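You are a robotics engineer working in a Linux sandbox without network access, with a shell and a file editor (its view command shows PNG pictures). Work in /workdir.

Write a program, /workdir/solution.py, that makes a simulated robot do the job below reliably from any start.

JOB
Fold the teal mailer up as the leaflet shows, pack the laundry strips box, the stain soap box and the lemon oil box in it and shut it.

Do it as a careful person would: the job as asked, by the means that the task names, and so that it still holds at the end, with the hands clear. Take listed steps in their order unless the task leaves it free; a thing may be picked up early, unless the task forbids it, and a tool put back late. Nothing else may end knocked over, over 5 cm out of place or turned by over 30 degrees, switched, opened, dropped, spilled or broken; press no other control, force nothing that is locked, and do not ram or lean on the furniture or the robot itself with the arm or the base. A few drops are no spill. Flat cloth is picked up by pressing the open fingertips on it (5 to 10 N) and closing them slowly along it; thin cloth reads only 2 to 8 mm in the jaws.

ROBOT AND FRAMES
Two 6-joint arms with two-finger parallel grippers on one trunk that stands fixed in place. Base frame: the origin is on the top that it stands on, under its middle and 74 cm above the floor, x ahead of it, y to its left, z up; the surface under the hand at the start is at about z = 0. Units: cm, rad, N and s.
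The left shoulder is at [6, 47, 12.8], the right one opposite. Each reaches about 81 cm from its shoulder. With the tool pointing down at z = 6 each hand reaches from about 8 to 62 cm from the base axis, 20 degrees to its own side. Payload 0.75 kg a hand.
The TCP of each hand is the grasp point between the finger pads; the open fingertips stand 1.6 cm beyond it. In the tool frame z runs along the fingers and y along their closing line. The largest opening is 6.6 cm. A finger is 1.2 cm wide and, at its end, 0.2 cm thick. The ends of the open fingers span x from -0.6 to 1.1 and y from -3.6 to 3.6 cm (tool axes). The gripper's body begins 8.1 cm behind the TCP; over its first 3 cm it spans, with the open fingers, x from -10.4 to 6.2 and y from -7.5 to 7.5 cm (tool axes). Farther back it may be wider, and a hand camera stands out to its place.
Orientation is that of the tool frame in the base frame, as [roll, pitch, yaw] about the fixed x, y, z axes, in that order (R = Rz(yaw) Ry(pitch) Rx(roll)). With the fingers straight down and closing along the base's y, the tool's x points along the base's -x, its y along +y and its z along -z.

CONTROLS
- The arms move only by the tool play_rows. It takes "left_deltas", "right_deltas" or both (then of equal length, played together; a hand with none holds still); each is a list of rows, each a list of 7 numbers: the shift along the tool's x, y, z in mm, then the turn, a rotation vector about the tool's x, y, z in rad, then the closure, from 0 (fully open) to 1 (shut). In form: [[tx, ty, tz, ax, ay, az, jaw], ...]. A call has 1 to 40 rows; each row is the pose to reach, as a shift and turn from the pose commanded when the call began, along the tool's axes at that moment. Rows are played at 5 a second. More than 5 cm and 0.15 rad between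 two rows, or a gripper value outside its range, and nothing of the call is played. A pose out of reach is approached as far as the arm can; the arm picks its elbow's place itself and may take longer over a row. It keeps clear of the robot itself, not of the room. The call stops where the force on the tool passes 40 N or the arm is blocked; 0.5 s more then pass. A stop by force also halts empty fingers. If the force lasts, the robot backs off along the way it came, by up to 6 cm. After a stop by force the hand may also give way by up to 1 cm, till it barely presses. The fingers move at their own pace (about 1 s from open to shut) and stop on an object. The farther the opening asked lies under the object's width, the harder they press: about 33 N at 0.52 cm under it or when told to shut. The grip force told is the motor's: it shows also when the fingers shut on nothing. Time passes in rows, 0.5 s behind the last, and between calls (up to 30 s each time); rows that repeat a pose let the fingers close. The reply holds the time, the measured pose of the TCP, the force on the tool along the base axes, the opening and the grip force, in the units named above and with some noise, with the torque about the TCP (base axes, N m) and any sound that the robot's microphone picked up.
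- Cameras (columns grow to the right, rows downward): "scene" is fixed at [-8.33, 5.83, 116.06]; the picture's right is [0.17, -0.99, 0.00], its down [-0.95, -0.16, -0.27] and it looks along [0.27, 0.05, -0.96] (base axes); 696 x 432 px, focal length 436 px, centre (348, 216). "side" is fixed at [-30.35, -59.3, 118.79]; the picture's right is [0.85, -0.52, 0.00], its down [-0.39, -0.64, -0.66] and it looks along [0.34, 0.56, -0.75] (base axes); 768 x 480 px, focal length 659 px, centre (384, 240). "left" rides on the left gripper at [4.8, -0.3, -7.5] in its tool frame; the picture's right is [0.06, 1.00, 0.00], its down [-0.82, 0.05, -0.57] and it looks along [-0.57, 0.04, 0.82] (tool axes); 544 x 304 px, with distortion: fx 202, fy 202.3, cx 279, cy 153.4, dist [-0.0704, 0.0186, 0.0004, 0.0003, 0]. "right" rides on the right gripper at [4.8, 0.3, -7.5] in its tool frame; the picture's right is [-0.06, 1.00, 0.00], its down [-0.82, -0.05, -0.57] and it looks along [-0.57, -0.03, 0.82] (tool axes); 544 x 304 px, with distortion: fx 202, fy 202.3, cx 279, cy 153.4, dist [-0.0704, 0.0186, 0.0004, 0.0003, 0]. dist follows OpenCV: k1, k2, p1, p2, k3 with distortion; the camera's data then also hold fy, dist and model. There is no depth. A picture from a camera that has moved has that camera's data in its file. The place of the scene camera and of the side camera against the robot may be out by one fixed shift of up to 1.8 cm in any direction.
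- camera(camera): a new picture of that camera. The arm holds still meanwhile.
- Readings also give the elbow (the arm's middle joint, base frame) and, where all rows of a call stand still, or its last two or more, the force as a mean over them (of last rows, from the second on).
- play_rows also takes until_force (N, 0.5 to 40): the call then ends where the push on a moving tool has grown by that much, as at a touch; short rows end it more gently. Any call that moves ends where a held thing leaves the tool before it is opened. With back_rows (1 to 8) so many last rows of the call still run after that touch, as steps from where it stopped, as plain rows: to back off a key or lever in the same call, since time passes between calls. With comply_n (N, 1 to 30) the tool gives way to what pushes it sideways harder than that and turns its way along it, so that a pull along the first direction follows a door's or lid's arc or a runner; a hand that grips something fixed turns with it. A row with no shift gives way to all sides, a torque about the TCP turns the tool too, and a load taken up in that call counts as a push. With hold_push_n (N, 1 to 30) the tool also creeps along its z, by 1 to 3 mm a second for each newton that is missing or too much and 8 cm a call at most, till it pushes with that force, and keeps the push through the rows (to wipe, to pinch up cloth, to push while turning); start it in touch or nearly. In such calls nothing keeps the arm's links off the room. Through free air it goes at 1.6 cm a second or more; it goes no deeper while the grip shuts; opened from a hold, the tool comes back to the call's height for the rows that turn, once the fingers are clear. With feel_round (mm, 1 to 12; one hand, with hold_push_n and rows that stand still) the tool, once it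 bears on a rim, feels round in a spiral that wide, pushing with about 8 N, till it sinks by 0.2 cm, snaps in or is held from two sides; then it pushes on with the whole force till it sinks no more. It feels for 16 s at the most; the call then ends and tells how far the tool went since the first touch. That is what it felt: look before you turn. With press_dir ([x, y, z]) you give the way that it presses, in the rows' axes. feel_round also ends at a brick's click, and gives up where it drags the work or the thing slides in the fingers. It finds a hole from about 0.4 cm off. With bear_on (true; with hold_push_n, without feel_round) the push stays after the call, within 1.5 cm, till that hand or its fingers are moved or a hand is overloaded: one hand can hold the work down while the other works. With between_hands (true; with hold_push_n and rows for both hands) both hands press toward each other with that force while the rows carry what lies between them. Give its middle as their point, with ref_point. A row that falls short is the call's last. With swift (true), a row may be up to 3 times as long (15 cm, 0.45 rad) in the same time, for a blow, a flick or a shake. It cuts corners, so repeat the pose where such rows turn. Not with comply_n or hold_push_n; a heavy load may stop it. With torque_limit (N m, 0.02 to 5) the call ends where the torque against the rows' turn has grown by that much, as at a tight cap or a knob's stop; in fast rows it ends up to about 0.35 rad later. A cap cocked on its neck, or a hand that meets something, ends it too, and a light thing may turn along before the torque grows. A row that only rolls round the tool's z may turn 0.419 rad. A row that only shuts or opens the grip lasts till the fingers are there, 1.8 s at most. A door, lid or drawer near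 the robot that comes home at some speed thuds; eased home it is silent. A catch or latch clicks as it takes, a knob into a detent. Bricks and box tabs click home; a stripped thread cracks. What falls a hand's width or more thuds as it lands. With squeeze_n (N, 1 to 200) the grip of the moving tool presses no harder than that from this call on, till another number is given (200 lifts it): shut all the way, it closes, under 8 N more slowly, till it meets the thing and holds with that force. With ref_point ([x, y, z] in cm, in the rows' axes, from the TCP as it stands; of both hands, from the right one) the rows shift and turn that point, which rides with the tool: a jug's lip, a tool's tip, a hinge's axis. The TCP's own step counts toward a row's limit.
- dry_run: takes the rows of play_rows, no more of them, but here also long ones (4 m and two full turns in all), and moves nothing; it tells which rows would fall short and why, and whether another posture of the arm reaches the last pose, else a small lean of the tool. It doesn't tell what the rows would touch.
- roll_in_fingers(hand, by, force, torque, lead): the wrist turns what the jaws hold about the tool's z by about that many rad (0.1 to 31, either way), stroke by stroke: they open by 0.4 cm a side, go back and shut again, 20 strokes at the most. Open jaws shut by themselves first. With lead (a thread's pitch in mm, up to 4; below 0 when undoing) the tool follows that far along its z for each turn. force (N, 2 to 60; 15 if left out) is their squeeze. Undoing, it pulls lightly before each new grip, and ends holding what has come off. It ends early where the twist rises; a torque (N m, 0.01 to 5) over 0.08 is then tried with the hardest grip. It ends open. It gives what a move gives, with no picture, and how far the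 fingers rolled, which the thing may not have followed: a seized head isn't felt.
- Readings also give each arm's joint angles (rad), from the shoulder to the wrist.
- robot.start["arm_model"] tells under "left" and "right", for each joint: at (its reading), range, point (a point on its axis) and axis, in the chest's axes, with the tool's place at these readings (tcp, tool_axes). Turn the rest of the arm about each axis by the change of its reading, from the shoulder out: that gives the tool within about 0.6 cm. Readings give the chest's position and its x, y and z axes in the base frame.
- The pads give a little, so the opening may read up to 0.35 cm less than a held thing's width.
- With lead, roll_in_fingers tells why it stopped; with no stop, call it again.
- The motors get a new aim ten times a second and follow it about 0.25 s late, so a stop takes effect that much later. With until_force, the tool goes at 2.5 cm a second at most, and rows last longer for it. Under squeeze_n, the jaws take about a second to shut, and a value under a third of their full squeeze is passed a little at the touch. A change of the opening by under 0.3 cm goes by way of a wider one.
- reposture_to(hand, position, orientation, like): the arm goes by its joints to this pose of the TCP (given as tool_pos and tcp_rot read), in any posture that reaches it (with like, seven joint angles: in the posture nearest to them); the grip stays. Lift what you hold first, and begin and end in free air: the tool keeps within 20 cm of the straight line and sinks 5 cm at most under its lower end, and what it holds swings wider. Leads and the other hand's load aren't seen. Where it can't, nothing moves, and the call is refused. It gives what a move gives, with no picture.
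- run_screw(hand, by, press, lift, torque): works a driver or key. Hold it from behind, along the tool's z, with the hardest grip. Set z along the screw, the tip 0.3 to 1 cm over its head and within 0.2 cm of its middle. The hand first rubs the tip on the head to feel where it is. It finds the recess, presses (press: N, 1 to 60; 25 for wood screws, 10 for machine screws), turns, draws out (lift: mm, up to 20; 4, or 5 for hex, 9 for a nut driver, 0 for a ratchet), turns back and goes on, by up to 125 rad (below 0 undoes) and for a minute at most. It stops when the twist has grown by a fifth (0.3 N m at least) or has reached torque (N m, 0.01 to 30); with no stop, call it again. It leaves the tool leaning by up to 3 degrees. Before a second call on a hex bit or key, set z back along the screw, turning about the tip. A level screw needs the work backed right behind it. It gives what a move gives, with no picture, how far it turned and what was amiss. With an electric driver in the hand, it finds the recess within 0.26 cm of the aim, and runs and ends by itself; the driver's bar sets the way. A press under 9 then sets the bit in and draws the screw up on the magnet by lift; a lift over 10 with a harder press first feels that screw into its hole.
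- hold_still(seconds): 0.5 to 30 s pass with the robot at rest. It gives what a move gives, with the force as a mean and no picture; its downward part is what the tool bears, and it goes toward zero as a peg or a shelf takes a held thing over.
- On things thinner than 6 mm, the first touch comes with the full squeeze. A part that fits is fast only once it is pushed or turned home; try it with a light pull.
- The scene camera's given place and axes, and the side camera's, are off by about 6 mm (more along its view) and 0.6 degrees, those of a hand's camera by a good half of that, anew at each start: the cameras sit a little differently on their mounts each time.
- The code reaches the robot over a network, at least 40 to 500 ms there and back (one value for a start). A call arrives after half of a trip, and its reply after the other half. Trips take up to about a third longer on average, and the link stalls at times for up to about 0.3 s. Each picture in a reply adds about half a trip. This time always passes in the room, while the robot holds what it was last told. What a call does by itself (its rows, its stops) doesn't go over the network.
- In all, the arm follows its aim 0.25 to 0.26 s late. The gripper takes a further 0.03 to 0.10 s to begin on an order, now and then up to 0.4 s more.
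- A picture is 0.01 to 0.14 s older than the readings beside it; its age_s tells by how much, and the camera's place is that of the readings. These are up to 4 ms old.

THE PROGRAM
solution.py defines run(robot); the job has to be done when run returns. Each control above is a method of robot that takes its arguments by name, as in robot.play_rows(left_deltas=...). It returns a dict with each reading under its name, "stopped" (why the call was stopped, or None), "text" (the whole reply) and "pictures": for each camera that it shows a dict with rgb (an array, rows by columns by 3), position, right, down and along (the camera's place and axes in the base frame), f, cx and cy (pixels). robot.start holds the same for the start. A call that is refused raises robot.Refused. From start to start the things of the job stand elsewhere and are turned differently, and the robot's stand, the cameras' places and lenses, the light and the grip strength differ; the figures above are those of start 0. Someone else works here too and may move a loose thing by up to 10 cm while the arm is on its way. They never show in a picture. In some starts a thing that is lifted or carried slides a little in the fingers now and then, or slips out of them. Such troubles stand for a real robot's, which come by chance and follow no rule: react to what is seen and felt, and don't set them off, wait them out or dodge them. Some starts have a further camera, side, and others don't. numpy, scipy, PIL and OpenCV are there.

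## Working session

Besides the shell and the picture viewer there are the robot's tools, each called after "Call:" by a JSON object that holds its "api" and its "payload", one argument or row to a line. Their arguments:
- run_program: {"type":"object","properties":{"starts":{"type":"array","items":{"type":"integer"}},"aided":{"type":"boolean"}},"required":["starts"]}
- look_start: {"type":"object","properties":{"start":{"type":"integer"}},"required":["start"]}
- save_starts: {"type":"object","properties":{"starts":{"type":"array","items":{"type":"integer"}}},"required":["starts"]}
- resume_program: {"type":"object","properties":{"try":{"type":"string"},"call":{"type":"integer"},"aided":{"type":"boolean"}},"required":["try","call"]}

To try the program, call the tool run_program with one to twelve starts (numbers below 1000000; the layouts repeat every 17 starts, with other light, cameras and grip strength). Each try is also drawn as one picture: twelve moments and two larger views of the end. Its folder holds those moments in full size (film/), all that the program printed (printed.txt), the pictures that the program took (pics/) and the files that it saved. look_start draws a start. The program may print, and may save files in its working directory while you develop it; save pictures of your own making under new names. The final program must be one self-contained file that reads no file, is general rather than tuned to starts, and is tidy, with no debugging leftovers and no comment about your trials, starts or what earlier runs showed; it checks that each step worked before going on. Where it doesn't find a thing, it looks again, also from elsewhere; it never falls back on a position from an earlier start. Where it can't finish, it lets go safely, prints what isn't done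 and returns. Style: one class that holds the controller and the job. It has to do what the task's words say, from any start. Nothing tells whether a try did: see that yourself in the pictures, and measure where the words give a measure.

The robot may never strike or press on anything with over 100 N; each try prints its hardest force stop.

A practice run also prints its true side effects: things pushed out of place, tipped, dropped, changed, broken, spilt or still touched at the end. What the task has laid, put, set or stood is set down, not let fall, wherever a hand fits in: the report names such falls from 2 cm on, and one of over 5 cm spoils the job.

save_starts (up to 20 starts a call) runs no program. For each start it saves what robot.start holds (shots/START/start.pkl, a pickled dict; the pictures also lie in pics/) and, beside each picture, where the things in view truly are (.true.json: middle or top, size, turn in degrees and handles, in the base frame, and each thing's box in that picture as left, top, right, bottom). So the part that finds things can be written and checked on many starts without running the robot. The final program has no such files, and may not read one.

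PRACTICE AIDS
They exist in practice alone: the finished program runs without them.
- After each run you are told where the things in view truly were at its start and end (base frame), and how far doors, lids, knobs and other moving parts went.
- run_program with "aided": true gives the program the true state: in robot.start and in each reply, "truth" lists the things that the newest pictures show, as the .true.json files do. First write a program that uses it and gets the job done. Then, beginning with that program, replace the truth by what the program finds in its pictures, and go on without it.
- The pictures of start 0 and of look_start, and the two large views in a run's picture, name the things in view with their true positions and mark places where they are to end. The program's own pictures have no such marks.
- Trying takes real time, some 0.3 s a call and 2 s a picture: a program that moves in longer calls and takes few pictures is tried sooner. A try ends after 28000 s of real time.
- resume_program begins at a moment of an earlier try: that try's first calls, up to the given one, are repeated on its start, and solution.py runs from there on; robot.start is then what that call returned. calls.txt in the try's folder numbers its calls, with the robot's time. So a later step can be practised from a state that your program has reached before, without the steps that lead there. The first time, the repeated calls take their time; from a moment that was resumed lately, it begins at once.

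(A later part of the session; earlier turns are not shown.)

```bash
cd /workdir; cat src/a_base.py
```

```text
"""Folds the teal mailer as its leaflet shows, packs the three boxes in it and shuts it.

Lengths are in cm and angles in degrees. The mailer's own frame starts at the middle of its base,
with u to its right, v toward the lid and z up; its place on the table is (x, y, yaw). A pose is
(point between the fingertips, tool rotation, jaw opening), and a path is a list of poses.
"""
import re
from collections import namedtuple
from functools import partial
from itertools import product

import cv2
import numpy as np
from scipy import ndimage
from scipy.spatial import cKDTree
from scipy.spatial.distance import cdist
from scipy.spatial.transform import Rotation

U, V, UP = np.eye(3)


# ---------------------------------------------------------------------------------------- geometry

def vec(*values):
    return np.array(values, float)


def sin(angle):
    return np.sin(np.radians(angle))


def cos(angle):
    return np.cos(np.radians(angle))


def atan2(y, x):
    return np.degrees(np.arctan2(y, x))


def wrap(angle):
    return (angle + 180) % 360 - 180


def length(vectors):
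    return np.linalg.norm(vectors, axis=-1)


def unit(vectors):
    return vectors / (length(vectors)[..., None] + 1e-12)


def dot(first, second):
    return (first * second).sum(-1)


def apply(rotation, vectors):
    return (rotation @ vectors[..., None])[..., 0]


def turn(axis, angle):
    """Rotation matrices about a unit axis, for one angle or an array of them."""
    skew, angle = np.cross(np.eye(3), axis), np.asarray(angle, float)[..., None, None]
    return np.eye(3) + sin(angle) * skew + (1 - cos(angle)) * (skew @ skew)


def slope(azimuth, elevation):
    """Unit vector toward the given azimuth and elevation."""
    return vec(cos(azimuth) * cos(elevation), sin(azimuth) * cos(elevation), sin(elevation))


def tool(fingers, x):
    """Tool rotation with z along `fingers` and the camera's side as near to `x` as can be."""
    z = unit(fingers)
    x = unit(x - z * (x @ z))
    return np.column_stack([x, np.cross(z, x), z])


def moved(pose, by=(0, 0, 0), back=0, opening=None):
    """The pose shifted, drawn back along the fingers, or with another opening."""
    return pose[0] + by - pose[1][:, 2] * back, pose[1], pose[2] if opening is None else opening


def swung(pose, pivot, axis, angle):
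    rotation = turn(axis, angle)
    return pivot + rotation @ (pose[0] - pivot), rotation @ pose[1], pose[2]


def dense(path, step=2.0, step_turn=5.0):
    """Points, rotations and openings along a path, at most the given steps apart."""
    rows = [path[0]]
    for (p0, r0, w0), (p1, r1, w1) in zip(path, path[1:]):
        change = Rotation.from_matrix(r0.T @ r1).as_rotvec(degrees=True)
        count = max(1, int(np.ceil(max(length(p1 - p0) / step, length(change) / step_turn) - 1e-6)))
        rows += [(p0 + (p1 - p0) * t, r0 @ turn(unit(change), length(change) * t), w0 + (w1 - w0) * t)
                 for t in np.arange(1, count + 1) / count]
    return tuple(np.array(column, float) for column in zip(*rows))


def placed(points, place):
    """Points (n, 3) of the mailer's frame in the base frame, for one place or an array of them."""
    return points @ np.swapaxes(turn(UP, place[..., 2]), -1, -2) + (place * (1, 1, 0))[..., None, :]


# ---------------------------------------------------------------------------------------- the arms

HANDS = ('left', 'right')
OTHER = {'left': 'right', 'right': 'left'}
SHOULDER = {'left': vec(6, 47, 12.8), 'right': vec(6, -47, 12.8)}
JOINT_SIGN = {'left': vec(-1, 1, 1, -1, 1, -1), 'right': np.ones(6)}
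UPPER_ARM, FOREARM, WRIST_TO_TIP, TCP_TO_TIP, ELBOW_OFFSET = 30.585, 30.0, 21.6, 1.6, 11.23
JOINT_LOW = vec(-172, -100, 30, -171, -102, -171)
JOINT_HIGH = vec(172, 67, 158, 171, 123, 171)
WIDE = 6.6
CAMERA_AT = vec(4.8, 0, -9.1)
SIGHT = vec(-sin(20), 0, cos(20))

# How far a joint stays behind its command, in degrees: by friction, and per N m of weight or push.
FRICTION = vec(.14, .11, .13, .2, .29, .17)
FRICTION_PER_WEIGHT = vec(0, .10, .11, .2, 0, .3)
SAG_PER_WEIGHT = vec(0, .15, .14, .57, .48, .72)
GIVE_PER_PUSH = vec(.19, .19, .19, .57, .57, .72)

# Spheres (x, y, z from the fingertips, radius) round one finger and round the rest of the hand.
FINGER = vec((0, .1, -.4, .5), (0, .5, -1.8, .8), (0, .7, -3.3, 1.1), (0, 1, -5, 1.4), (0, 1.2, -7, 1.7))
BODY = vec((-9, 0, -13.4, 3), (-5, 0, -14.1, 1.8), (5.4, 0, -9.8, 1.2), (-1, 0, -13.1, 3.3),
           (-1, 0, -17.6, 3.3), (0, 0, -21.6, 3.6),
           *((x, y, -10.2, 1.4) for x in (-.8, 1.8) for y in (-6.6, -4.6, -2.6, 2.6, 4.6, 6.6)))
HAND_RADII = np.r_[np.repeat(FINGER[:, 3], 2), BODY[:, 3]]
ARM_RADII = np.r_[HAND_RADII, np.full(5, 3.8)]

# Spread of the errors that are measured anew at each start: for each arm its joint offsets and its
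# camera's shift and turn, then the shift and turn of the scene camera.
ERROR_SPREAD = np.r_[np.tile((1.5, 1, 1, 2, 2.5, 2, .3, .3, .6, .4, .4, .4), 2), 1.2, 1.2, 1.5, .7, .7, .7]
ERRORS_OF = {'left': slice(0, 12), 'right': slice(12, 24), 'scene': slice(24, 30)}


def forward(hand, joints):
    """Fingertip point, tool rotation, and a point on and the direction of each joint's axis."""
    q = np.moveaxis(joints, -1, 0)
    plane = turn(UP, q[0])
    fore = plane @ turn(V, q[1] + q[2])
    roll = fore @ turn(UP, q[3])
    rotation = roll @ turn(V, q[4]) @ turn(UP, q[5])
    elbow = SHOULDER[hand] + UPPER_ARM * (plane @ turn(V, q[1] + ELBOW_OFFSET))[..., 2]
    wrist = elbow + FOREARM * fore[..., 2]
    shoulder = np.broadcast_to(SHOULDER[hand], elbow.shape)
    pivots = np.stack([shoulder, shoulder, elbow, wrist, wrist, wrist], -2)
    axes = np.stack([plane[..., 2], plane[..., 1], plane[..., 1], fore[..., 2], roll[..., 1],
                     rotation[..., 2]], -2)
    return wrist + WRIST_TO_TIP * rotation[..., 2], rotation, pivots, axes


def inverse(hand, points, rotations):
    """Joint angles (2, ..., n, 6) along paths of n poses for both wrist postures, and their slack.

    The slack is the distance in degrees from the nearest joint limit or awkward posture.
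    """
    wrist = points - WRIST_TO_TIP * rotations[..., 2] - SHOULDER[hand]
    radius = length(wrist[..., :2])
    stretch = (dot(wrist, wrist) - UPPER_ARM ** 2 - FOREARM ** 2) / (2 * UPPER_ARM * FOREARM)
    bend = np.degrees(np.arccos(np.clip(stretch, -1, 1)))
    lean = atan2(radius, wrist[..., 2]) - atan2(FOREARM * sin(bend), UPPER_ARM + FOREARM * cos(bend))
    heading = atan2(wrist[..., 1], wrist[..., 0])
    rest = turn(V, -lean - bend) @ turn(UP, -heading) @ rotations
    pitch = np.degrees(np.arccos(np.clip(rest[..., 2, 2], -1, 1)))
    joints = np.stack([heading, lean - ELBOW_OFFSET, bend + ELBOW_OFFSET,
                       atan2(rest[..., 1, 2], rest[..., 0, 2]), pitch,
                       atan2(rest[..., 2, 1], -rest[..., 2, 0])], -1)
    flipped = wrap(joints * (1, 1, 1, 1, -1, 1) + (0, 0, 0, 180, 0, 180))
    joints = np.unwrap(np.stack([joints, flipped]), period=360, axis=-2)
    slack = np.minimum(joints - JOINT_LOW, JOINT_HIGH - joints).min(-1)
    awkward = np.minimum(np.minimum(pitch - 14, 2 * (radius - 17)), 200 * (1 - stretch))
    return joints, np.minimum(slack, awkward)


def hand_spheres(points, rotations, openings):
    """Centres of the spheres of HAND_RADII, from the fingertips back."""
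    mirror = np.tile(vec((1, 1, 1), (1, -1, 1)), (len(FINGER), 1))
    half = np.asarray(openings, float)[..., None, None] / 2
    fingers = (np.repeat(FINGER[:, :3], 2, axis=0) + half * V) * mirror
    back = np.swapaxes(rotations, -1, -2)
    return points[..., None, :] + np.concatenate([fingers @ back, BODY[:, :3] @ back], -2)


def arm_spheres(hand, joints, opening):
    """Centres of the spheres of ARM_RADII: the hand's, then the forearm's."""
    tip, rotation, pivots, _ = forward(hand, joints)
    elbow, wrist = pivots[..., 2:3, :], pivots[..., 3:4, :]
    forearm = wrist + (elbow - wrist) * np.linspace(.2, 1, 5)[:, None]
    return np.concatenate([hand_spheres(tip, rotation, opening), forearm], -2)


def gap_between(first, second, radii):
    """Least gap between two stacks of sphere centres that have the same radii."""
    gaps = cdist(first.reshape(-1, 3), second.reshape(-1, 3)).reshape(-1, len(radii), second.size // 3)
    return (gaps - radii[:, None] - np.resize(radii, second.size // 3)).min()


# -------------------------------------------------------------------------------------- the mailer

MID = 0.15                       # half the card's thickness
HALF_U, HALF_V = 10.33, 6.4      # half the base
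WALL, WALL_TOP, INNER_WALL, FRONT_WALL = 7.09, 0.67, 6.7, 6.9
LID_HINGE, TUCK_HINGE, WING_HINGE, EAR_HINGE = 13.5, 25.97, 9.2, 10.0
SIDES = (1, -1)                  # right, left
FINISHED = {'outer': 90., 'top': 82.5, 'inner': 97., 'front ear': 90., 'back ear': 90.}    # a latched side


def blank_panels():
    """Each panel of the flat blank: its parent, a point on its hinge, the hinge's axis, its outline."""
    def both(half):
        return half + [(-u, v) for u, v in half[::-1]]

    def mirrored(outline, across, along=1):
        return [(across * u, along * v) for u, v in outline][::across * along]

    ear = [(10, 6.75), (15.4, 6.75), (15.75, 7.1), (15.75, 11.7), (13.45, 12.95), (10, 13.2)]
    wing = [(9.2, 13.9), (10.6, 14.35), (11.45, 14.8), (12.7, 15.8), (13.8, 17.1), (14.7, 18.4),
            (15.2, 19.2), (15.2, 23.2), (9.2, 25.3)]
    panels = {
        'base': (None, (0, 0), U, both([(10.33, -6.4), (10.33, 6.4)])),
        'front': ('base', (0, -HALF_V), -U,
                  both([(.01, -12.3), (.7, -12.6), (1, -13.3), (10, -13.3), (10, -6.4)])),
        'back': ('base', (0, HALF_V), U, both([(10, 6.4), (10, 13.5)])),
        'lid': ('back', (0, LID_HINGE), U, both([(9.2, 13.5), (9.2, 25.97)])),
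        'tuck': ('lid', (0, TUCK_HINGE), U,
                 both([(8.65, 25.97), (8.65, 30.4), (8.4, 31.4), (7.7, 32.1), (6.65, 32.4)])),
    }
    for side in SIDES:
        for name, parent, hinge, outline in (
                ('outer', 'base', 10.33, [(10.33, -6.45), (17.42, -6.45), (17.42, 6.45), (10.33, 6.45)]),
                ('top', ('outer', side), 17.42, [(17.42, -6.1), (18.09, -6.1), (18.09, 6.1), (17.42, 6.1)]),
                ('inner', ('top', side), 18.09, [(18.09, -6.05), (24.8, -5.75), (24.8, 5.75), (18.09, 6.05)]),
                ('front ear', 'front', EAR_HINGE, mirrored(ear, 1, -1)),
                ('back ear', 'back', EAR_HINGE, ear),
                ('wing', 'lid', WING_HINGE, wing)):
            panels[name, side] = (parent, (side * hinge, 0), -side * V, mirrored(outline, side))
    return {name: (parent, vec(*pivot, MID), axis, np.c_[outline, np.full(len(outline), MID)])
            for name, (parent, pivot, axis, outline) in panels.items()}


PANELS = blank_panels()
NAMES = list(PANELS)
HINGES = NAMES[1:]
PANEL_MAP = np.full((700, 700), -1, np.int32)
for _number, _panel in enumerate(PANELS.values()):
    cv2.fillPoly(PANEL_MAP, [np.int32((_panel[3][:, :2] + 35) * 160 - 8)], _number, shift=4)


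def panel_at(points):
    """Number of the panel that covers each point of the flat blank, or -1."""
    cells = np.clip((points[..., :2] + 35) * 10, 0, 699).astype(int)
    return PANEL_MAP[cells[..., 1], cells[..., 0]]


def blank_samples():
    """Points along all edges with their outward normals and panels, and points all over the faces."""
    edges = []
    for number, (_, _, _, outline) in enumerate(PANELS.values()):
        for start, end in zip(outline, np.roll(outline, -1, axis=0)):
            count = max(1, int(length(end - start) / .8))
            normal = np.cross(unit(end - start), UP)
            edges += [(start + (end - start) * (k + .5) / count, normal, number) for k in range(count)]
    faces = vec(*product(np.arange(-24.5, 25, 1.4), np.arange(-12.7, 33, 1.4), [MID]))
    return *(np.array(column) for column in zip(*edges)), faces[panel_at(faces) >= 0]


EDGE, EDGE_NORMAL, EDGE_PANEL, FACE = blank_samples()
EDGE_IS_CUT = panel_at(EDGE + .17 * EDGE_NORMAL) < 0
FACE_PANEL = panel_at(FACE)
CARD, CARD_PANEL = np.r_[EDGE, FACE], np.r_[EDGE_PANEL, FACE_PANEL]


def panel_frames(angles):
    """Rotation and shift of each panel from the flat blank to the mailer with these hinge angles."""
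    frames = {'base': (np.eye(3), np.zeros(3))}
    for name in HINGES:
        parent, pivot, axis, _ = PANELS[name]
        (rotation, shift), fold = frames[parent], turn(axis, angles[name])
        frames[name] = rotation @ fold, shift + rotation @ (pivot - fold @ pivot)
    return tuple(np.array(column) for column in zip(*frames.values()))


def folded(frames, points, panels):
    return apply(frames[0][panels], points) + frames[1][panels]


def card_distance(frames, eye, points):
    """How far from the eye the ray to each point first meets the card; infinite where it doesn't."""
    rotations, shifts = frames
    eyes = apply(np.swapaxes(rotations, 1, 2), eye - shifts)[:, None]
    rays = unit(points - eye) @ rotations
    distance = (MID - eyes[..., 2]) / (rays[..., 2] + 1e-9)
    met = panel_at(eyes + rays * distance[..., None]) == np.arange(len(NAMES))[:, None]
    return np.where(met & (distance > 0), distance, np.inf).min(0)


# A wall is worked in the upright plane across its hinge, in (inward, up) coordinates.

def along(angle):
    """Direction of a wall that is raised by this angle."""
    return vec(-cos(angle), sin(angle))


def outside(angle):
    """Normal of the outer face of a wall that is raised by this angle."""
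    return vec(-sin(angle), -cos(angle))


def on_wall(angle, radius, offset=0.):
    return vec(0, MID) + radius * along(angle) + offset * outside(angle)


def on_inner_wall(outer, top, rolled, radius):
    """Point on the inner side wall, which is `rolled` against the outer one by way of the wall top."""
    return on_wall(outer, WALL) + WALL_TOP * along(outer + top) + radius * along(outer + rolled)


def section(origin, inward, flip):
    """Maker of poses in the plane across a hinge; `flip` tells which way the camera faces."""
    axis = np.cross(UP, inward)

    def pose(point, elevation, opening=0., finger=0, slant=0):
        """`point` lies between the fingers, or at the tip of the outer (1) or inner (-1) one."""
        point = point - finger * outside(elevation) * opening / 2
        rotation = turn(axis, elevation - 90) @ tool(axis * sin(slant) - UP * cos(slant), flip * axis)
        return origin + inward * point[0] + UP * point[1], rotation, opening
    return pose


# ------------------------------------------------------------------------ the boxes and the room

# Size of each box, where its middle goes across the mailer, and how it leans as it is set down.
BOXES = {'laundry strips': (vec(10, 5.4, 1.6), 5.2, 14),
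         'stain soap': (vec(7.8, 4.8, 1.7), -5.5, -14),
         'lemon oil': (vec(8.2, 3.6, 1.7), -0.3, 0)}
BOX_V = 0.5
BOARD_TOP = 0.9

CELL, ROOM_CORNER, ROOM_CELLS = 1.25, vec(-65, -80, 0), (116, 129, 44)
MAST_LEAN = vec(.36, 0)                                 # the scene camera's mast slants backward
FEET = vec((0, 0, 5.5), (6, 47, 10), (6, -47, 10))      # x, y and radius of what the robot stands on

# One way for a hand to do its part of a step, in the mailer's frame.
Way = namedtuple('Way', 'hand stages poses spheres margin dislike')
```

```bash
cd /workdir; cat src/b_arms.py
```

```text
class MailerJob:
    """Controller and job.

    A step that is interrupted or doesn't take is let go of, looked at and tried again
    (InterruptedError); one that can't be done ends the job (RuntimeError).
    """

    def __init__(self, robot):
        self.robot, self.reading = robot, robot.start
        self.snags = InterruptedError, robot.Refused
        self.random = np.random.default_rng(0)
        self.errors = np.zeros(len(ERROR_SPREAD))
        self.certainty = np.diag(ERROR_SPREAD ** -2.)
        self.aim = {hand: self.joints(hand) for hand in HANDS}
        self.opening = {hand: self.width(hand) for hand in HANDS}
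        self.last_way = {hand: np.zeros(6) for hand in HANDS}
        self.sent = {}               # TCP pose last commanded
        self.watching = {}           # place of the mailer that a parked hand looks at
        self.engaged = []            # hands that are at or in the work
        self.clicked = False
        self.place = np.zeros(3)
        self.angle = dict.fromkeys(HINGES, 0.)
        self.known = {'lid': 0.}     # hinge angles that need no measuring
        self.latched = []            # sides whose wall is finished
        self.boxes = {}              # name: x, y, yaw, height of the top
        self.packed = {}             # name: u, v, yaw in the mailer
        self.survey_views = []
        self.scene_eye = None
        self.room = None             # distance from everything else on the table
        self.ahead = 1               # whether the table lies ahead of the robot or behind it
        self.hand_at = None          # the hand on each side of the mailer

    # ------------------------------------------------------------------------------- moving an arm

    def call(self, control, **arguments):
        self.reading = getattr(self.robot, control)(**arguments)
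        self.clicked |= 'click' in str(self.reading.get('heard'))
        short = any('out of reach' in key for key in self.reading)
        return self.reading.get('stopped') or ('a pose was out of reach' if short else None)

    def width(self, hand):
        return self.reading[hand + '_grip_width']

    def offsets(self, hand):
        return self.errors[ERRORS_OF[hand]][:6]

    def joints(self, hand):
        """The arm's true joint angles."""
        read = np.degrees(np.delete(self.reading[hand + '_joint angles'], 2))
        return read * JOINT_SIGN[hand] + self.offsets(hand)

    def pose(self, hand):
        """The pose that the hand was last sent to."""
        return *forward(hand, self.aim[hand])[:2], self.opening[hand]

    def command(self, hand, joints, push=0):
        """TCP poses to send so that the soft arm truly passes these joint angles, pushing down."""
        tip, rotation, pivots, axes = forward(hand, joints)

        def torque(point, force):
            return dot(axes, np.cross(point[:, None] - pivots, -UP)) * force / 100

        weight = (torque(pivots[:, 1:3].mean(1), 7.8) * (1, 1, 0, 0, 0, 0)
                  + torque(pivots[:, 2:4].mean(1), 6.9) * (1, 1, 1, 0, 0, 0)
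                  + torque(tip + rotation @ vec(-.8, 0, -13.6), 8.8))
        ways = []
        for row in joints:
            self.last_way[hand] = np.clip(self.last_way[hand] + (row - self.aim[hand]) / .17, -1, 1)
            self.aim[hand] = row
            ways.append(self.last_way[hand])
        tip, rotation, _, _ = forward(hand, (
            joints - self.offsets(hand) - SAG_PER_WEIGHT * weight + GIVE_PER_PUSH * torque(tip, push)
            + ways * (FRICTION + FRICTION_PER_WEIGHT * abs(weight))))
        return tip - TCP_TO_TIP * rotation[..., 2], rotation

    def reposture(self, hand, joints, splits=2):
        """Moves straight in joint space, in halves where the robot won't do it at once."""
        start = self.aim[hand]
        (point,), (rotation,) = self.command(hand, joints[None])
        try:
            stopped = self.call('reposture_to', hand=hand, position=point.tolist(),
                                orientation=Rotation.from_matrix(rotation).as_euler('xyz').tolist(),
                                like=np.insert(np.radians(joints * JOINT_SIGN[hand]), 2, 0).tolist())
        except self.robot.Refused:
            self.aim[hand] = start
            if not splits:
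                raise
            half = (start + joints) / 2
            half[4] = np.copysign(max(abs(half[4]), 18), half[4])
            self.reposture(hand, half, splits - 1)
            self.reposture(hand, joints, splits - 1)
            return
        self.sent[hand] = point, rotation
        if stopped:
            self.aim[hand] = self.joints(hand)
            raise InterruptedError(stopped)

    def follow(self, hand, path, push=0, step=1.5, fragile=False):
        """Runs a path of the base frame, pressing down with `push` newtons where it touches.

        Card that slips from the fingers is no reason to stop, unless the load is `fragile`.
        """
        self.watching.pop(hand, None)
        points, rotations, openings = (part[1:] for part in dense([self.pose(hand)] + path, step, 4.5))
        joints = min(inverse(hand, points, rotations)[0], key=lambda way: length(way[0] - self.aim[hand]))
        commands = zip(*self.command(hand, joints, push), np.c_[openings, np.arange(len(joints))])
        commands = dense([(*self.sent[hand], vec(self.opening[hand], 0)), *commands], 4.5, 8)
        for first in range(1, len(commands[0]), 40):
            (origin, axes), (shifts, turns, jaws) = self.sent[hand], (part[first:first + 40] for part in commands)
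            deltas = np.c_[(shifts - origin) @ axes * 10, Rotation.from_matrix(axes.T @ turns).as_rotvec(),
                           np.clip(1 - jaws[:, 0] / WIDE, 0, 1)]
            stopped = self.call('play_rows', **{hand + '_deltas': deltas.tolist()})
            self.sent[hand], self.opening[hand] = (shifts[-1], turns[-1]), jaws[-1, 0]
            if stopped:
                row = re.search(r'row (\d+)', stopped)
                self.opening[hand], reached = jaws[min(int(row.group(1)), len(jaws)) - 1 if row else -1]
                if fragile or 'left the tool' not in stopped or OTHER[hand] + ' hand' in stopped:
                    raise InterruptedError(stopped)
                self.reposture(hand, self.joints(hand))
                self.follow(hand, list(zip(points, rotations, openings))[int(reached):], push, step)
                return

    def work(self, hand, path, **manner):
        """Runs a path of the mailer's frame."""
        self.follow(hand, self.on_table(path), **manner)

    def on_table(self, path, place=None):
        place = self.place if place is None else place
        return [(placed(point[None], place)[0], turn(UP, place[2]) @ rotation, opening)
                for point, rotation, opening in path]

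    def unplaced(self, points):
        """Points of the base frame in the mailer's frame."""
        return (points - self.place * (1, 1, 0)) @ turn(UP, self.place[2])

    def jaws(self, hand, opening, squeeze=200):
        row = [0.] * 6 + [float(np.clip(1 - opening / WIDE, 0, 1))]
        stopped = self.call('play_rows', **{hand + '_deltas': [row, row]}, squeeze_n=squeeze)
        self.opening[hand] = min(opening, WIDE)
        if stopped and 'left the tool' not in stopped:
            raise InterruptedError(stopped)
        if stopped:
            self.reposture(hand, self.aim[hand])

    def withdraw(self, hand, distance=8):
        """Stops pressing, lets go of whatever is in the jaws and draws the fingers out."""
        if self.width(hand) > self.opening[hand] + .1:
            self.follow(hand, [self.pose(hand)])
            self.jaws(hand, self.width(hand) + 3)
        pose = moved(self.pose(hand), .5 * UP)
        self.follow(hand, [pose, moved(pose, back=distance)], step=2.5)
        self.engaged.remove(hand)

    def let_go(self):
        """After a mishap: takes the hands out from wherever they have got to."""
        for hand in self.engaged[::-1]:
            for _ in range(3):
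                try:
                    self.reposture(hand, self.joints(hand))
                    self.withdraw(hand)
                    break
                except self.snags as snag:
                    print(f'The {hand} hand met something on its way out: {snag}')
        self.engaged = []
        self.watching = {}

    # ------------------------------------------------------------------------- keeping out of harm

    def card(self, angles=None, without=()):
        """Points all over the mailer in its own frame, optionally with other hinge angles."""
        points = folded(panel_frames({**self.angle, **(angles or {})}), CARD, CARD_PANEL)
        return points[~np.isin(CARD_PANEL, [NAMES.index(name) for name in without])]

    def room_at(self, points):
        cells = np.clip(np.rint((points - ROOM_CORNER) / CELL).astype(int), 0, np.subtract(ROOM_CELLS, 1))
        return self.room[cells[..., 0], cells[..., 1], cells[..., 2]]

    def clearance(self, hand, opening, coming=()):
        """Function that tells how far the arm at given joint angles stays from all it could hit.

        `coming` holds the other arm's spheres at poses that it is about to take.
        """
        card = cKDTree(placed(self.card(), self.place))
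        other = np.concatenate([arm_spheres(OTHER[hand], self.aim[OTHER[hand]], self.opening[OTHER[hand]]),
                                *coming[::len(coming) // 14 + 1]])

        def gap(joints):
            centres = arm_spheres(hand, joints, opening)
            apart = (cdist(centres.reshape(-1, 3), other) - np.resize(ARM_RADII, len(other))).min(-1)
            apart = apart.reshape(centres.shape[:-1]) - 1
            room = self.room_at(centres)
            room[..., -3:] = np.inf                      # the elbow is always over the arm's own foot
            nearest = np.minimum.reduce([card.query(centres)[0] - .3, apart, room, centres[..., 2] - 1])
            return (nearest - ARM_RADII).min(-1)
        return gap

    def free_way(self, hand, goal, opening, margin, straight):
        """Postures by which the arm gets to the goal through free air, and by how much it lacks the margin."""
        start, gap = self.aim[hand], self.clearance(hand, opening)

        def safety(way):
            joints = np.concatenate([np.linspace(a, b, int(abs(b - a).max() / 5) + 8)
                                     for a, b in zip(way, way[1:])])
            gaps, travel = gap(joints), np.r_[0, np.cumsum(length(np.diff(forward(hand, joints)[0], axis=0)))]
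            from_ends = np.minimum(gaps[0] + .25 * travel, gaps[-1] + .25 * (travel[-1] - travel)) - .4
            return (gaps - np.minimum(from_ends, margin)).min()

        def detour(point, spread):
            via = point + spread * (self.random.normal(0, (12, 10, 12, 12, 12, 20)) - (0, 14, 0, 0, 0, 0))
            via[4] = np.copysign(max(abs(via[4]), 18), via[4])
            return np.clip(via, JOINT_LOW + 5, JOINT_HIGH - 5)

        best = safety([start, goal]) if straight else -np.inf, [start, goal]
        for spread in np.linspace(.4, 2, 150):
            if best[0] >= 0:
                break
            shares = ([.5], [.15], [.85], [0, 1], [.1, .5, .9])[self.random.integers(5)]
            way = [start, *(detour(start + (goal - start) * share, spread) for share in shares), goal]
            if inverse(hand, *forward(hand, np.array(way[1:-1]))[:2])[1].max(0).min() > -5:
                best = max(best, (safety(way), way), key=lambda option: option[0])
        return best[1][1:], -best[0]

    def transit(self, hand, goal, opening=None, margin=2.5):
        """Takes the arm to the given joint angles, by another way if the robot refuses one."""
        opening = self.opening[hand] if opening is None else opening
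        self.watching.pop(hand, None)
        for refusals in range(4):
            widest = max(opening, self.opening[hand], self.width(hand))
            try:
                for joints in self.free_way(hand, goal, widest, margin, not refusals)[0]:
                    self.reposture(hand, joints)
                break
            except self.robot.Refused:
                if refusals == 3:
                    raise
        if abs(opening - self.opening[hand]) > .05:
            self.jaws(hand, opening)

    def posture(self, hand, path):
        """Joint angles along a path of the base frame, in the better wrist posture, and their slack."""
        joints, slack = inverse(hand, *dense(path)[:2])
        slack = slack.min(-1)
        better = np.argmax(np.minimum(slack, 15) - .005 * length(joints[:, 0] - self.aim[hand]))
        return joints[better], slack[better]

    def approach(self, hand, path):
        """Brings the hand to the first pose of a path, in a posture from which it can run it all."""
        self.transit(hand, self.posture(hand, path)[0][0], path[0][2])
```

```bash
cd /workdir; cat src/c_eyes.py
```

```text
    # ------------------------------------------------------------------------------------ pictures

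    def shoot(self, camera):
        """A new picture, with the layers that the searches read."""
        picture = self.robot.camera(camera=camera)['pictures'][camera]
        red, green, blue = cv2.split(cv2.GaussianBlur(picture['rgb'].astype(np.float32), (0, 0), .6))
        cyan = (green + blue) / 2 - red
        teal = (cyan - 1.5 * np.maximum(blue - green - 6, 0)) / (green + 12)
        hue = np.log(np.dstack([red + 4, blue + 4]) / (green[..., None] + 4))
        warm = (abs(hue - (.06, -.22)).max(-1) < .13) & (green > 50)
        light = np.median(green[warm]) if warm.any() else 140
        not_robot = (green > .6 * light) | ((teal < -.08) & (green > 35))
        view = {'camera': camera, 'picture': picture, 'teal': teal, 'cyan': cyan, 'hue': hue, 'warm': warm,
                'light': green / light, 'open': not_robot.astype(np.float32),
                'evidence': np.where(teal > .22, .6, -1. * not_robot),
                'read': self.joints(camera) - self.offsets(camera) if camera in HANDS else None}
        view['stand'] = self.camera_stand(view, self.errors)
        return view

    @staticmethod
    def camera_stand(view, errors):
        """True position and axes of a view's camera, given the robot's errors."""
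        picture, camera = view['picture'], view['camera']
        eye, axes = vec(*picture['position']), np.column_stack([picture[k] for k in ('right', 'down', 'along')])
        error = errors[ERRORS_OF[camera]]
        twist = turn(unit(error[-3:]), length(error[-3:]))
        if camera == 'scene':
            return eye + error[:3], twist @ axes
        (read_tip, tip), (read, rotation), _, _ = forward(camera, view['read'] + np.outer((0, 1), error[:6]))
        return tip + rotation @ ((eye - read_tip) @ read + error[6:9]), rotation @ twist @ read.T @ axes

    @staticmethod
    def pixels(view, points, stand=None):
        """Column and row at which points of the base frame show; far off the picture if they don't."""
        picture, (eye, axes) = view['picture'], stand or view['stand']
        x, y, depth = np.moveaxis((points - eye) @ axes, -1, 0)
        x, y = x / np.maximum(depth, .1), y / np.maximum(depth, .1)
        k1, k2, p1, p2, _ = picture.get('dist', np.zeros(5))
        square = np.minimum(x * x + y * y, 4)
        scale = 1 + k1 * square + k2 * square ** 2
        column = picture['f'] * (x * scale + 2 * p1 * x * y + p2 * (square + 2 * x * x))
        row = picture.get('fy', picture['f']) * (y * scale + 2 * p2 * x * y + p1 * (square + 2 * y * y))
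        pixels = np.stack([column + picture['cx'] - .5, row + picture['cy'] - .5], -1)
        return np.where(((depth > 1) & (square < 4))[..., None], pixels, -999.)

    @staticmethod
    def sample(layer, pixels, order=1):
        """Values of a picture's layer; 0 off the picture."""
        return ndimage.map_coordinates(layer, [pixels[..., 1], pixels[..., 0]], order=order, output=float)

    # ------------------------------------------------------------------ finding the mailer in them

    def locate(self, views, span, span_yaw, unsure=()):
        """Coarse search round the present place; tells which share of the model then lies on teal."""
        loose = []
        for name in HINGES:
            if name in unsure or PANELS[name][0] in loose:
                loose.append(name)
        points = self.random.permutation(self.card(without=loose))

        def evidence(places, count):
            return np.concatenate([self.sample(view['evidence'], self.pixels(view, placed(points[:count], places)), 0)
                                   for view in views], -1)

        shifts = np.arange(-span, span + 1, 2)
        places = self.place + vec(*product(shifts, shifts, np.arange(-span_yaw, span_yaw + 1, 6)))
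        for count, keep, step in ((80, 150, 1), (200, 12, .5), (400, 3, .25), (400, 1, 0)):
            scores = np.concatenate([evidence(part, count).mean(-1)
                                     for part in np.array_split(places, len(places) // 4000 + 1)])
            scores -= .02 * np.tanh(length((places - self.place) * (1, 1, .3)) / 3)
            best = places[np.argsort(-scores)[:keep]]
            places = (best[:, None] + step * vec(*product((-1, 0, 1), (-1, 0, 1), (-3, 0, 3)))).reshape(-1, 3)
        self.place = best[0]
        seen = evidence(self.place, 400)
        return (seen > 0).sum() / max((seen != 0).sum(), 120)

    def expected_edges(self, view, frames):
        """Edges of the model that this view should show.

        They are steps from teal to the background, or lines: brown cut edges with teal behind them.
        Gives their points on the flat blank, panels, which are lines, pixels and outward directions.
        """
        eye = self.unplaced(view['stand'][0])
        points, rotations = folded(frames, EDGE, EDGE_PANEL), frames[0][EDGE_PANEL]
        outward, sight = apply(rotations, EDGE_NORMAL), unit(points - eye)
        facing, tangent = dot(sight, rotations[..., 2]), np.cross(outward, rotations[..., 2])
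        across = unit(np.cross(tangent, sight))
        across *= np.where(dot(across, outward) < 0, -1, 1)[:, None]
        probes = np.r_[points - .5 * outward, points + .55 * across, points + across]
        inner, *beyond = card_distance(frames, eye, probes).reshape(3, -1)
        visible = inner > length(points - .5 * outward - eye) - .2
        step = visible & np.isinf(beyond).all(0) & (abs(facing) > .2)
        line = (visible & EDGE_IS_CUT & (dot(sight, outward) < -.4) & np.isfinite(beyond).all(0)
                & (np.min(beyond, 0) > length(points - eye) + 1))
        chosen = step | line
        flat = (EDGE - np.outer(step * np.sign(facing) * MID, UP))[chosen]
        points = folded(frames, flat, EDGE_PANEL[chosen])
        pixel, onward, aside = self.pixels(view, placed(
            points + .05 * np.stack([0 * points, tangent[chosen], across[chosen]]), self.place))
        normal = unit((onward - pixel)[:, ::-1] * (1, -1))
        normal *= np.sign(dot(normal, aside - pixel))[:, None]
        return flat, EDGE_PANEL[chosen], line[chosen], pixel, normal

    def support(self, views, probes, angles):
        """How well the views bear out a mailer with these hinge angles: its edges, and teal behind the probes."""
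        frames, total = panel_frames({**self.angle, **angles}), 0
        for view in views:
            covered = np.isfinite(card_distance(frames, self.unplaced(view['stand'][0]), self.unplaced(probes)))
            total += .15 * self.sample(view['evidence'], self.pixels(view, probes[covered]), 0).sum()
            _, _, line, pixel, normal = self.expected_edges(view, frames)
            profile = pixel + vec(-2.5, -1, 0, 1, 2.5)[:, None, None] * normal
            teal, clear = self.sample(view['teal'], profile), self.sample(view['open'], profile)
            dip = 2 * (np.minimum(teal[0], teal[4]) - teal[1:4].min(0))
            drop = (teal[0] - teal[4]) * clear[4]
            on_card = teal[0] > .22
            hidden = np.where(on_card, (teal[4] < .22) & (clear[4] < .5), clear[0] < .5)
            total += np.where(on_card, np.clip(np.where(line, dip, drop), 0, .35) - .08, -.3)[~hidden].sum()
        return total

    def match_edges(self, view, frames, reach):
        """The expected edges that are found within `reach` cm, with where they truly are."""
        flat, panels, line, pixel, normal = self.expected_edges(view, frames)
        scale = view['picture']['f'] / length(placed(folded(frames, flat, panels), self.place) - view['stand'][0])
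        limit = np.clip(reach * scale, 2, 30)[:, None]
        offsets = np.arange(-3, 2 * limit.max(initial=2) + 3.6, .5) - np.ceil(limit.max(initial=2))
        profile = pixel[:, None] + offsets[:, None] * normal[:, None]
        teal, cyan, clear = (np.lib.stride_tricks.sliding_window_view(self.sample(view[layer], profile), 13, 1)
                             for layer in ('teal', 'cyan', 'open'))
        middle = offsets[6:-6]
        drop = (teal[..., 5] - teal[..., 7]) * (teal[..., 12] < .12) * (clear[..., 12] > .9)
        dip = (np.minimum(teal[..., 0], teal[..., 12]) - teal[..., 6]) * (teal[..., 12] > .28)
        strength = np.where(line[:, None], dip - .03, drop) * (teal[..., 0] > .28) * (abs(middle) <= limit)
        rows, best = np.arange(len(flat)), np.argmax(strength * (1 - .4 * abs(middle) / limit), 1)
        teal, cyan = teal[rows, best], cyan[rows, best]
        share = np.clip((cyan - cyan[:, 12:]) / np.maximum(cyan[:, :1] - cyan[:, 12:], 1), 0, 1)
        depth = np.maximum(np.minimum(teal[:, :1], teal[:, 12:]) - teal, 1e-6)
        fine = np.where(line, depth @ np.linspace(-3, 3, 13) / depth.sum(1), .5 * share[:, 1:12].sum(1) - 2.75)
        found = strength[rows, best] > .04
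        matches = (flat, panels, pixel + (middle[best] + fine)[:, None] * normal,
                   normal / np.hypot(.6, .1 * scale)[:, None])
        return [part[found] for part in matches]

    def fit(self, views, reaches=(1.2, .7, .5), learn=False, loose=True):
        """Fits the model's edges to the views: its place and hinges, or its place and the robot's errors."""
        self.angle.update(self.known)
        state = prior = np.r_[self.place, self.errors if learn else list(self.angle.values())]
        firmness = np.diag(np.r_[.05, .05, .005, np.full(len(state) - 3, 5. ** -2 if loose else 1e4)])
        if learn:
            firmness[3:, 3:] = self.certainty
        for hinge in () if learn else self.known:
            firmness[(3 + HINGES.index(hinge),) * 2] = 1e4

        def misfit(values):
            frames = panel_frames(self.angle if learn else dict(zip(HINGES, values[3:])))
            return np.concatenate([
                dot(self.pixels(view, placed(folded(frames, flat, panels), values[:3]),
                                self.camera_stand(view, values[3:]) if learn else None) - pixel, normal)
                for view, (flat, panels, pixel, normal) in zip(views, matches)])

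        for reach in reaches:
            matches = [self.match_edges(view, panel_frames(self.angle), reach) for view in views]
            start, base = state, misfit(state)
            slopes = np.column_stack([(misfit(state + nudge) - base) / .01 for nudge in .01 * np.eye(len(state))])
            slopes[abs(slopes).max(1) > 500] = 0
            for _ in range(8):
                residual = base + slopes @ (state - start)
                weighted = slopes.T / 6 / (1 + (residual / max(1, 1.5 * reach)) ** 2)
                information = weighted @ slopes + firmness
                state = state - np.linalg.solve(information, weighted @ residual + firmness @ (state - prior))
            self.place = state[:3]
            if learn:
                self.errors = state[3:]
                for view in views:
                    view['stand'] = self.camera_stand(view, self.errors)
            else:
                self.angle = dict(zip(HINGES, state[3:]))
        if learn:
            self.certainty = np.linalg.inv(np.linalg.inv(information)[3:, 3:])
        return len(residual), np.median(abs(residual)) if len(residual) else np.inf

    def track(self, views, unsure=()):
        """Updates the model. `unsure` holds lists of options for the hinges that may have moved."""
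        names, place, angle = {name for options in unsure for name in options[0]}, self.place, self.angle
        starts = []
        for span, span_yaw in ((4, 12), (16, 66)):
            self.place = place
            if (self.locate(views, span, span_yaw, names) > .6
                    and all(length((self.place - start) * (1, 1, .25)) > 2.5 for start in starts)):
                starts.append(self.place)
        if not starts:
            self.place = place
            raise InterruptedError('the mailer is not to be seen')
        cards = [self.card()] + [self.card(angles) for options in unsure for angles in options[::5]]
        probes = self.random.choice(np.concatenate(placed(np.concatenate(cards), np.array(starts))), 1000)
        probes += self.random.normal(0, 2.5, probes.shape)
        results = []
        for self.place in starts:
            self.angle = dict(angle)
            for _ in range(2 if unsure else 0):
                for options in unsure:
                    self.angle.update(max(options, key=partial(self.support, views, probes)))
                self.fit(views, (1.2, .7))
            self.fit(views)
            results.append((self.support(views, probes, {}), self.place, self.angle))
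        _, self.place, self.angle = max(results, key=lambda result: result[0])

    @staticmethod
    def between(hinge, low, high):
        """Options for one hinge, in steps that move its far edge by a few pixels."""
        return [{hinge: angle} for angle in np.arange(low, high, 1.5 if hinge in ('back', 'lid') else 3.5)]

    def viewpoints(self, hand, target, distances=(34, 41), elevations=(40, 50, 62), rolls=(0, -45, 45), coming=()):
        """Reachable, safe postures from which the hand's camera sees the target, and their settings."""
        settings = vec(*product(range(0, 360, 15), elevations, distances, rolls))
        toward = np.array([slope(azimuth, elevation) for azimuth, elevation, _, _ in settings])
        rotations = np.array([tool(-out, -UP) @ turn(UP, roll) @ tool(SIGHT, U).T
                              for out, roll in zip(toward, settings[:, 3])])
        tips = target + toward * settings[:, 2:3] - rotations @ CAMERA_AT
        joints, slack = inverse(hand, tips[:, None], rotations[:, None])
        joints, slack = joints[0, :, 0], slack[0, :, 0]
        gaps = self.clearance(hand, WIDE, coming)(joints)
        worth = np.minimum(slack / 10, gaps / 4)
        good = worth >= min(1, worth.max() - .2)
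        return joints[good], settings[good]

    def park(self, hand, coming=()):
        """Puts the hand where it hides little of the mailer and sees the inside of the wall that matters."""
        if (hand in self.watching and length((self.watching[hand] - self.place) * (1, 1, .2)) < 5
                and self.clearance(hand, WIDE, coming)(self.aim[hand]) > 2):
            return
        card = placed(self.card(), self.place)
        target = (card.mean(0) + self.place * (1, 1, 0)) / 2
        joints, settings = self.viewpoints(hand, target, coming=coming)
        azimuth, elevation, distance, roll = settings.T
        wall = 'back' if self.latched else 'front'
        eyes = self.unplaced(target + slope(azimuth, elevation).T * distance[:, None])
        facing = unit(eyes - PANELS[wall][1]) @ panel_frames(self.angle)[0][NAMES.index(wall), :, 2]
        rays = arm_spheres(hand, joints, WIDE) - self.scene_eye
        shadows = self.scene_eye - rays * self.scene_eye[2] / rays[..., 2:]
        hiding = (cKDTree(card[:, :2]).query(shadows[..., :2])[0] < ARM_RADII).mean(-1)
        cost = ((wrap(azimuth - atan2(*(SHOULDER[hand] - target)[1::-1])) / 50) ** 2 + 2 * hiding
                + 10 * np.maximum(.42 - facing, 0) + abs(elevation - 50) / 20 + distance / 20 + abs(roll) / 60)
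        self.transit(hand, joints[np.argmin(cost)], WIDE)
        self.watching[hand] = self.place

    def look(self, *unsure):
        """Parks the free hands and measures the mailer."""
        for hand in HANDS:
            if hand not in self.engaged:
                self.park(hand)
        self.track([self.shoot(camera) for camera in ('scene', *HANDS)], unsure)

    def look_again(self, *unsure):
        """Looks after a mishap, from other places too if the mailer doesn't show."""
        for attempt in range(4):
            try:
                if attempt:
                    hand = HANDS[attempt % 2]
                    self.transit(hand, self.random.choice(self.viewpoints(hand, self.place * (1, 1, 0), (45,))[0]))
                    self.track([self.shoot(camera) for camera in ('scene', *HANDS)], unsure)
                return self.look(*unsure)
            except self.snags as snag:
                print(f'Looking again: {snag}')
        raise RuntimeError('the mailer is lost from sight')

    def glance(self):
        """Measures the mailer from where the hands are; it must still be about where it was."""
        before = self.place
        self.track([self.shoot(camera) for camera in ('scene', *HANDS)])
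        if length((self.place - before) * (1, 1, .25)) > 2.5:
            raise InterruptedError('the mailer has moved')

    # ---------------------------------------------------------------- taking stock at the beginning

    def find_blank(self):
        """Finds the flat blank, from other postures of the arms too if they hide it."""
        for swing in (0, 25, -25):
            for hand in HANDS if swing else ():
                self.reposture(hand, self.aim[hand] + vec(swing * np.sign(SHOULDER[hand][1]), -8, 0, 0, 0, 0))
            view, guesses = self.shoot('scene'), []
            for yaw in range(-180, 180, 60):
                self.place = vec(10, 0, yaw)
                self.locate([view], 44, 30)
                guesses.append((self.fit([view], (1.5, .8), loose=False)[0], tuple(self.place)))
            matches, self.place = max(guesses)[0], vec(*max(guesses)[1])
            if matches > 80:
                return view
        raise RuntimeError('the mailer was not found')

    def tour(self, hand, count):
        """Views of the blank from this hand, in postures as unlike as can be, and one with the hand parked."""
        target, views = placed(vec(0, 4, 0)[None], self.place)[0], []
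        joints, _ = self.viewpoints(hand, target, (30, 38), (45, 60, 78), range(-180, 180, 45))
        chosen = [joints[np.argmin(length(joints - self.aim[hand]))]]
        while len(chosen) < count:
            chosen.append(joints[np.argmax(cdist(joints, chosen, w=(4, 2, 2, 1, 2, .3)).min(1))])
        for move in [*(partial(self.transit, hand, posture, WIDE, 4) for posture in sorted(chosen, key=lambda row: row[5])),
                     partial(self.park, hand)]:
            try:
                move()
                views.append(self.shoot(hand))
            except self.snags as snag:
                print(f'Leaving out a view: {snag}')
                self.reposture(hand, self.joints(hand))
        return views + [self.shoot('scene')]

    def calibrate(self, count, reaches):
        """Measures the errors of the arms and cameras on the flat blank, seen from many postures."""
        for _ in range(3):
            views, before = [self.shoot('scene')], (self.errors, self.certainty)
            self.locate(views, 12, 30)
            place = self.place
            for hand in HANDS:
                views += self.tour(hand, count)
            self.locate(views[-1:], 12, 30)
            if length((self.place - place) * (1, 1, .3)) < 1.5:
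                matches, misfit = self.fit(views, reaches, learn=True)
                if matches > 400 and misfit < .8:
                    self.note_bare_table(views)
                    return
            self.errors, self.certainty = before
        raise RuntimeError('the cameras could not be calibrated on the blank')

    def table_hue(self, view):
        """The table's colour in this view."""
        ground = vec(*product(6 + self.ahead * np.arange(0, 45, 1.5), np.arange(-40, 40, 1.5), [0]))
        pixels = self.pixels(view, ground)
        columns, rows = np.rint(pixels[self.sample(view['warm'], pixels, 0) > 0]).astype(int).T
        return np.median(view['hue'][rows, columns], axis=0) if len(rows) > 20 else vec(.06, -.21)

    def note_bare_table(self, views):
        """Keeps for each view where it shows nothing but the table and the flat blank."""
        for view in views:
            hue = cv2.GaussianBlur(view['hue'], (0, 0), 1.2)
            bare = (length(hue - self.table_hue(view)) < .055) & (view['light'] > .4)
            blank = self.pixels(view, placed(CARD, self.place))
            blank = np.int32(blank[blank[:, 0] > -990])
            if len(blank):
                over_blank = cv2.fillConvexPoly(np.zeros(bare.shape, np.uint8), cv2.convexHull(blank), 1) > 0
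                bare |= ndimage.binary_dilation((view['teal'] > .22) & over_blank, iterations=4)
            self.survey_views.append((view, ndimage.binary_erosion(bare, iterations=2)))

    def map_room(self, trusted=True):
        """Carves the free space out of the room along the lines of sight to the bare table.

        An untrusted map rests on one picture; what is black in it, as the arms are, counts as low.
        """
        cells = ROOM_CORNER + CELL * np.stack(np.indices(ROOM_CELLS), -1)
        free = np.zeros(ROOM_CELLS, bool)
        for view, bare in self.survey_views:
            view['stand'] = self.camera_stand(view, self.errors)
            pixels = self.pixels(view, cells)
            free |= self.sample(bare, pixels, 0) > 0
            if not trusted:
                black = ndimage.binary_dilation((view['light'] < .7) & ~view['warm'], iterations=4)
                free |= (self.sample(black, pixels, 0) > 0) & (cells[..., 2] > 10)
        height = ndimage.median_filter((np.cumsum(free, 2) == 0).sum(2), 3)
        low = self.ahead * (cells[..., 0, 0] - 6) < -8                   # the floor beside the table
        for box in self.boxes.values():
            low |= length(cells[..., 0, :2] - box[:2]) < 11
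        solid = np.arange(ROOM_CELLS[2]) < np.where(low, np.minimum(height, 3), height)[..., None]
        solid |= length(cells[..., :2] + MAST_LEAN * np.maximum(cells[..., 2:] - 10, 0)) < 3.5
        for x, y, radius in FEET:
            solid |= (length(cells[..., :2] - (x, y)) < radius) & (cells[..., 2] < 7)
        self.room = CELL * (ndimage.distance_transform_edt(~solid) - ndimage.distance_transform_edt(solid)
                            + solid - .5)

    # --------------------------------------------------------------------------- finding the boxes

    def box_layer(self, view, name):
        """1 where the picture has the box's colour, -1 where it hasn't."""
        red, blue = np.moveaxis(view['hue'] - self.table_hue(view), -1, 0)
        likeness = {'laundry strips': np.minimum((blue - .33) / .06, (-red - .17) / .06),
                    'lemon oil': np.minimum((-blue - .4) / .15, (view['light'] - .45) / .1),
                    'stain soap': np.minimum.reduce([(blue - red - .1) / .04, (red + .3) / .06,
                                                     (.2 - blue) / .04, (view['light'] - .75) / .15])}
        return np.clip(likeness[name], -1, 1)

    def find_box(self, name, views, centre, span, step, floors):
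        """Best match of the box's top within `span` of `centre`: (x, y, yaw, top), and its score."""
        size, layers = BOXES[name][0], [self.box_layer(view, name) for view in views]
        band, half = max(.45, 2 * step), int(8 / step)
        grid = np.stack(np.meshgrid(*[np.arange(-int(span / step) - half, int(span / step) + half + 1) * step] * 2), -1)
        stamp = np.stack(np.meshgrid(*[np.arange(-half, half + 1) * step] * 2), -1)
        best = -np.inf, None
        for floor in floors:
            points = np.dstack([grid + centre[:2], np.full(grid.shape[:2], floor + size[2])])
            seen = np.float32(np.mean([self.sample(layer, self.pixels(view, points))
                                       for view, layer in zip(views, layers)], axis=0))
            lettering = cv2.getStructuringElement(cv2.MORPH_ELLIPSE, (int(.8 / step) * 2 + 1,) * 2)
            seen = cv2.morphologyEx(seen, cv2.MORPH_CLOSE, lettering)

            def match(yaw):
                beyond = (abs(stamp @ turn(UP, yaw)[:2, :2]) - size[:2] / 2).max(-1)
                inner = np.clip(-beyond / step, 0, 1) * (.15 + np.exp(-(beyond / band) ** 2))
                outer = np.clip(beyond / step, 0, 1) * np.exp(-(beyond / band) ** 2)
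                kernel = np.float32(inner / inner.sum() - outer / outer.sum()) / 2
                _, score, _, (column, row) = cv2.minMaxLoc(cv2.matchTemplate(seen, kernel, cv2.TM_CCORR))
                return score, (*points[row + half, column + half, :2], yaw, floor + size[2])

            yaw = max(map(match, range(0, 180, 6)))[1][2]
            best = max(best, *map(match, yaw + np.arange(-4, 4.1, .5)), key=lambda option: option[0])
        return vec(*best[1]), best[0]
```

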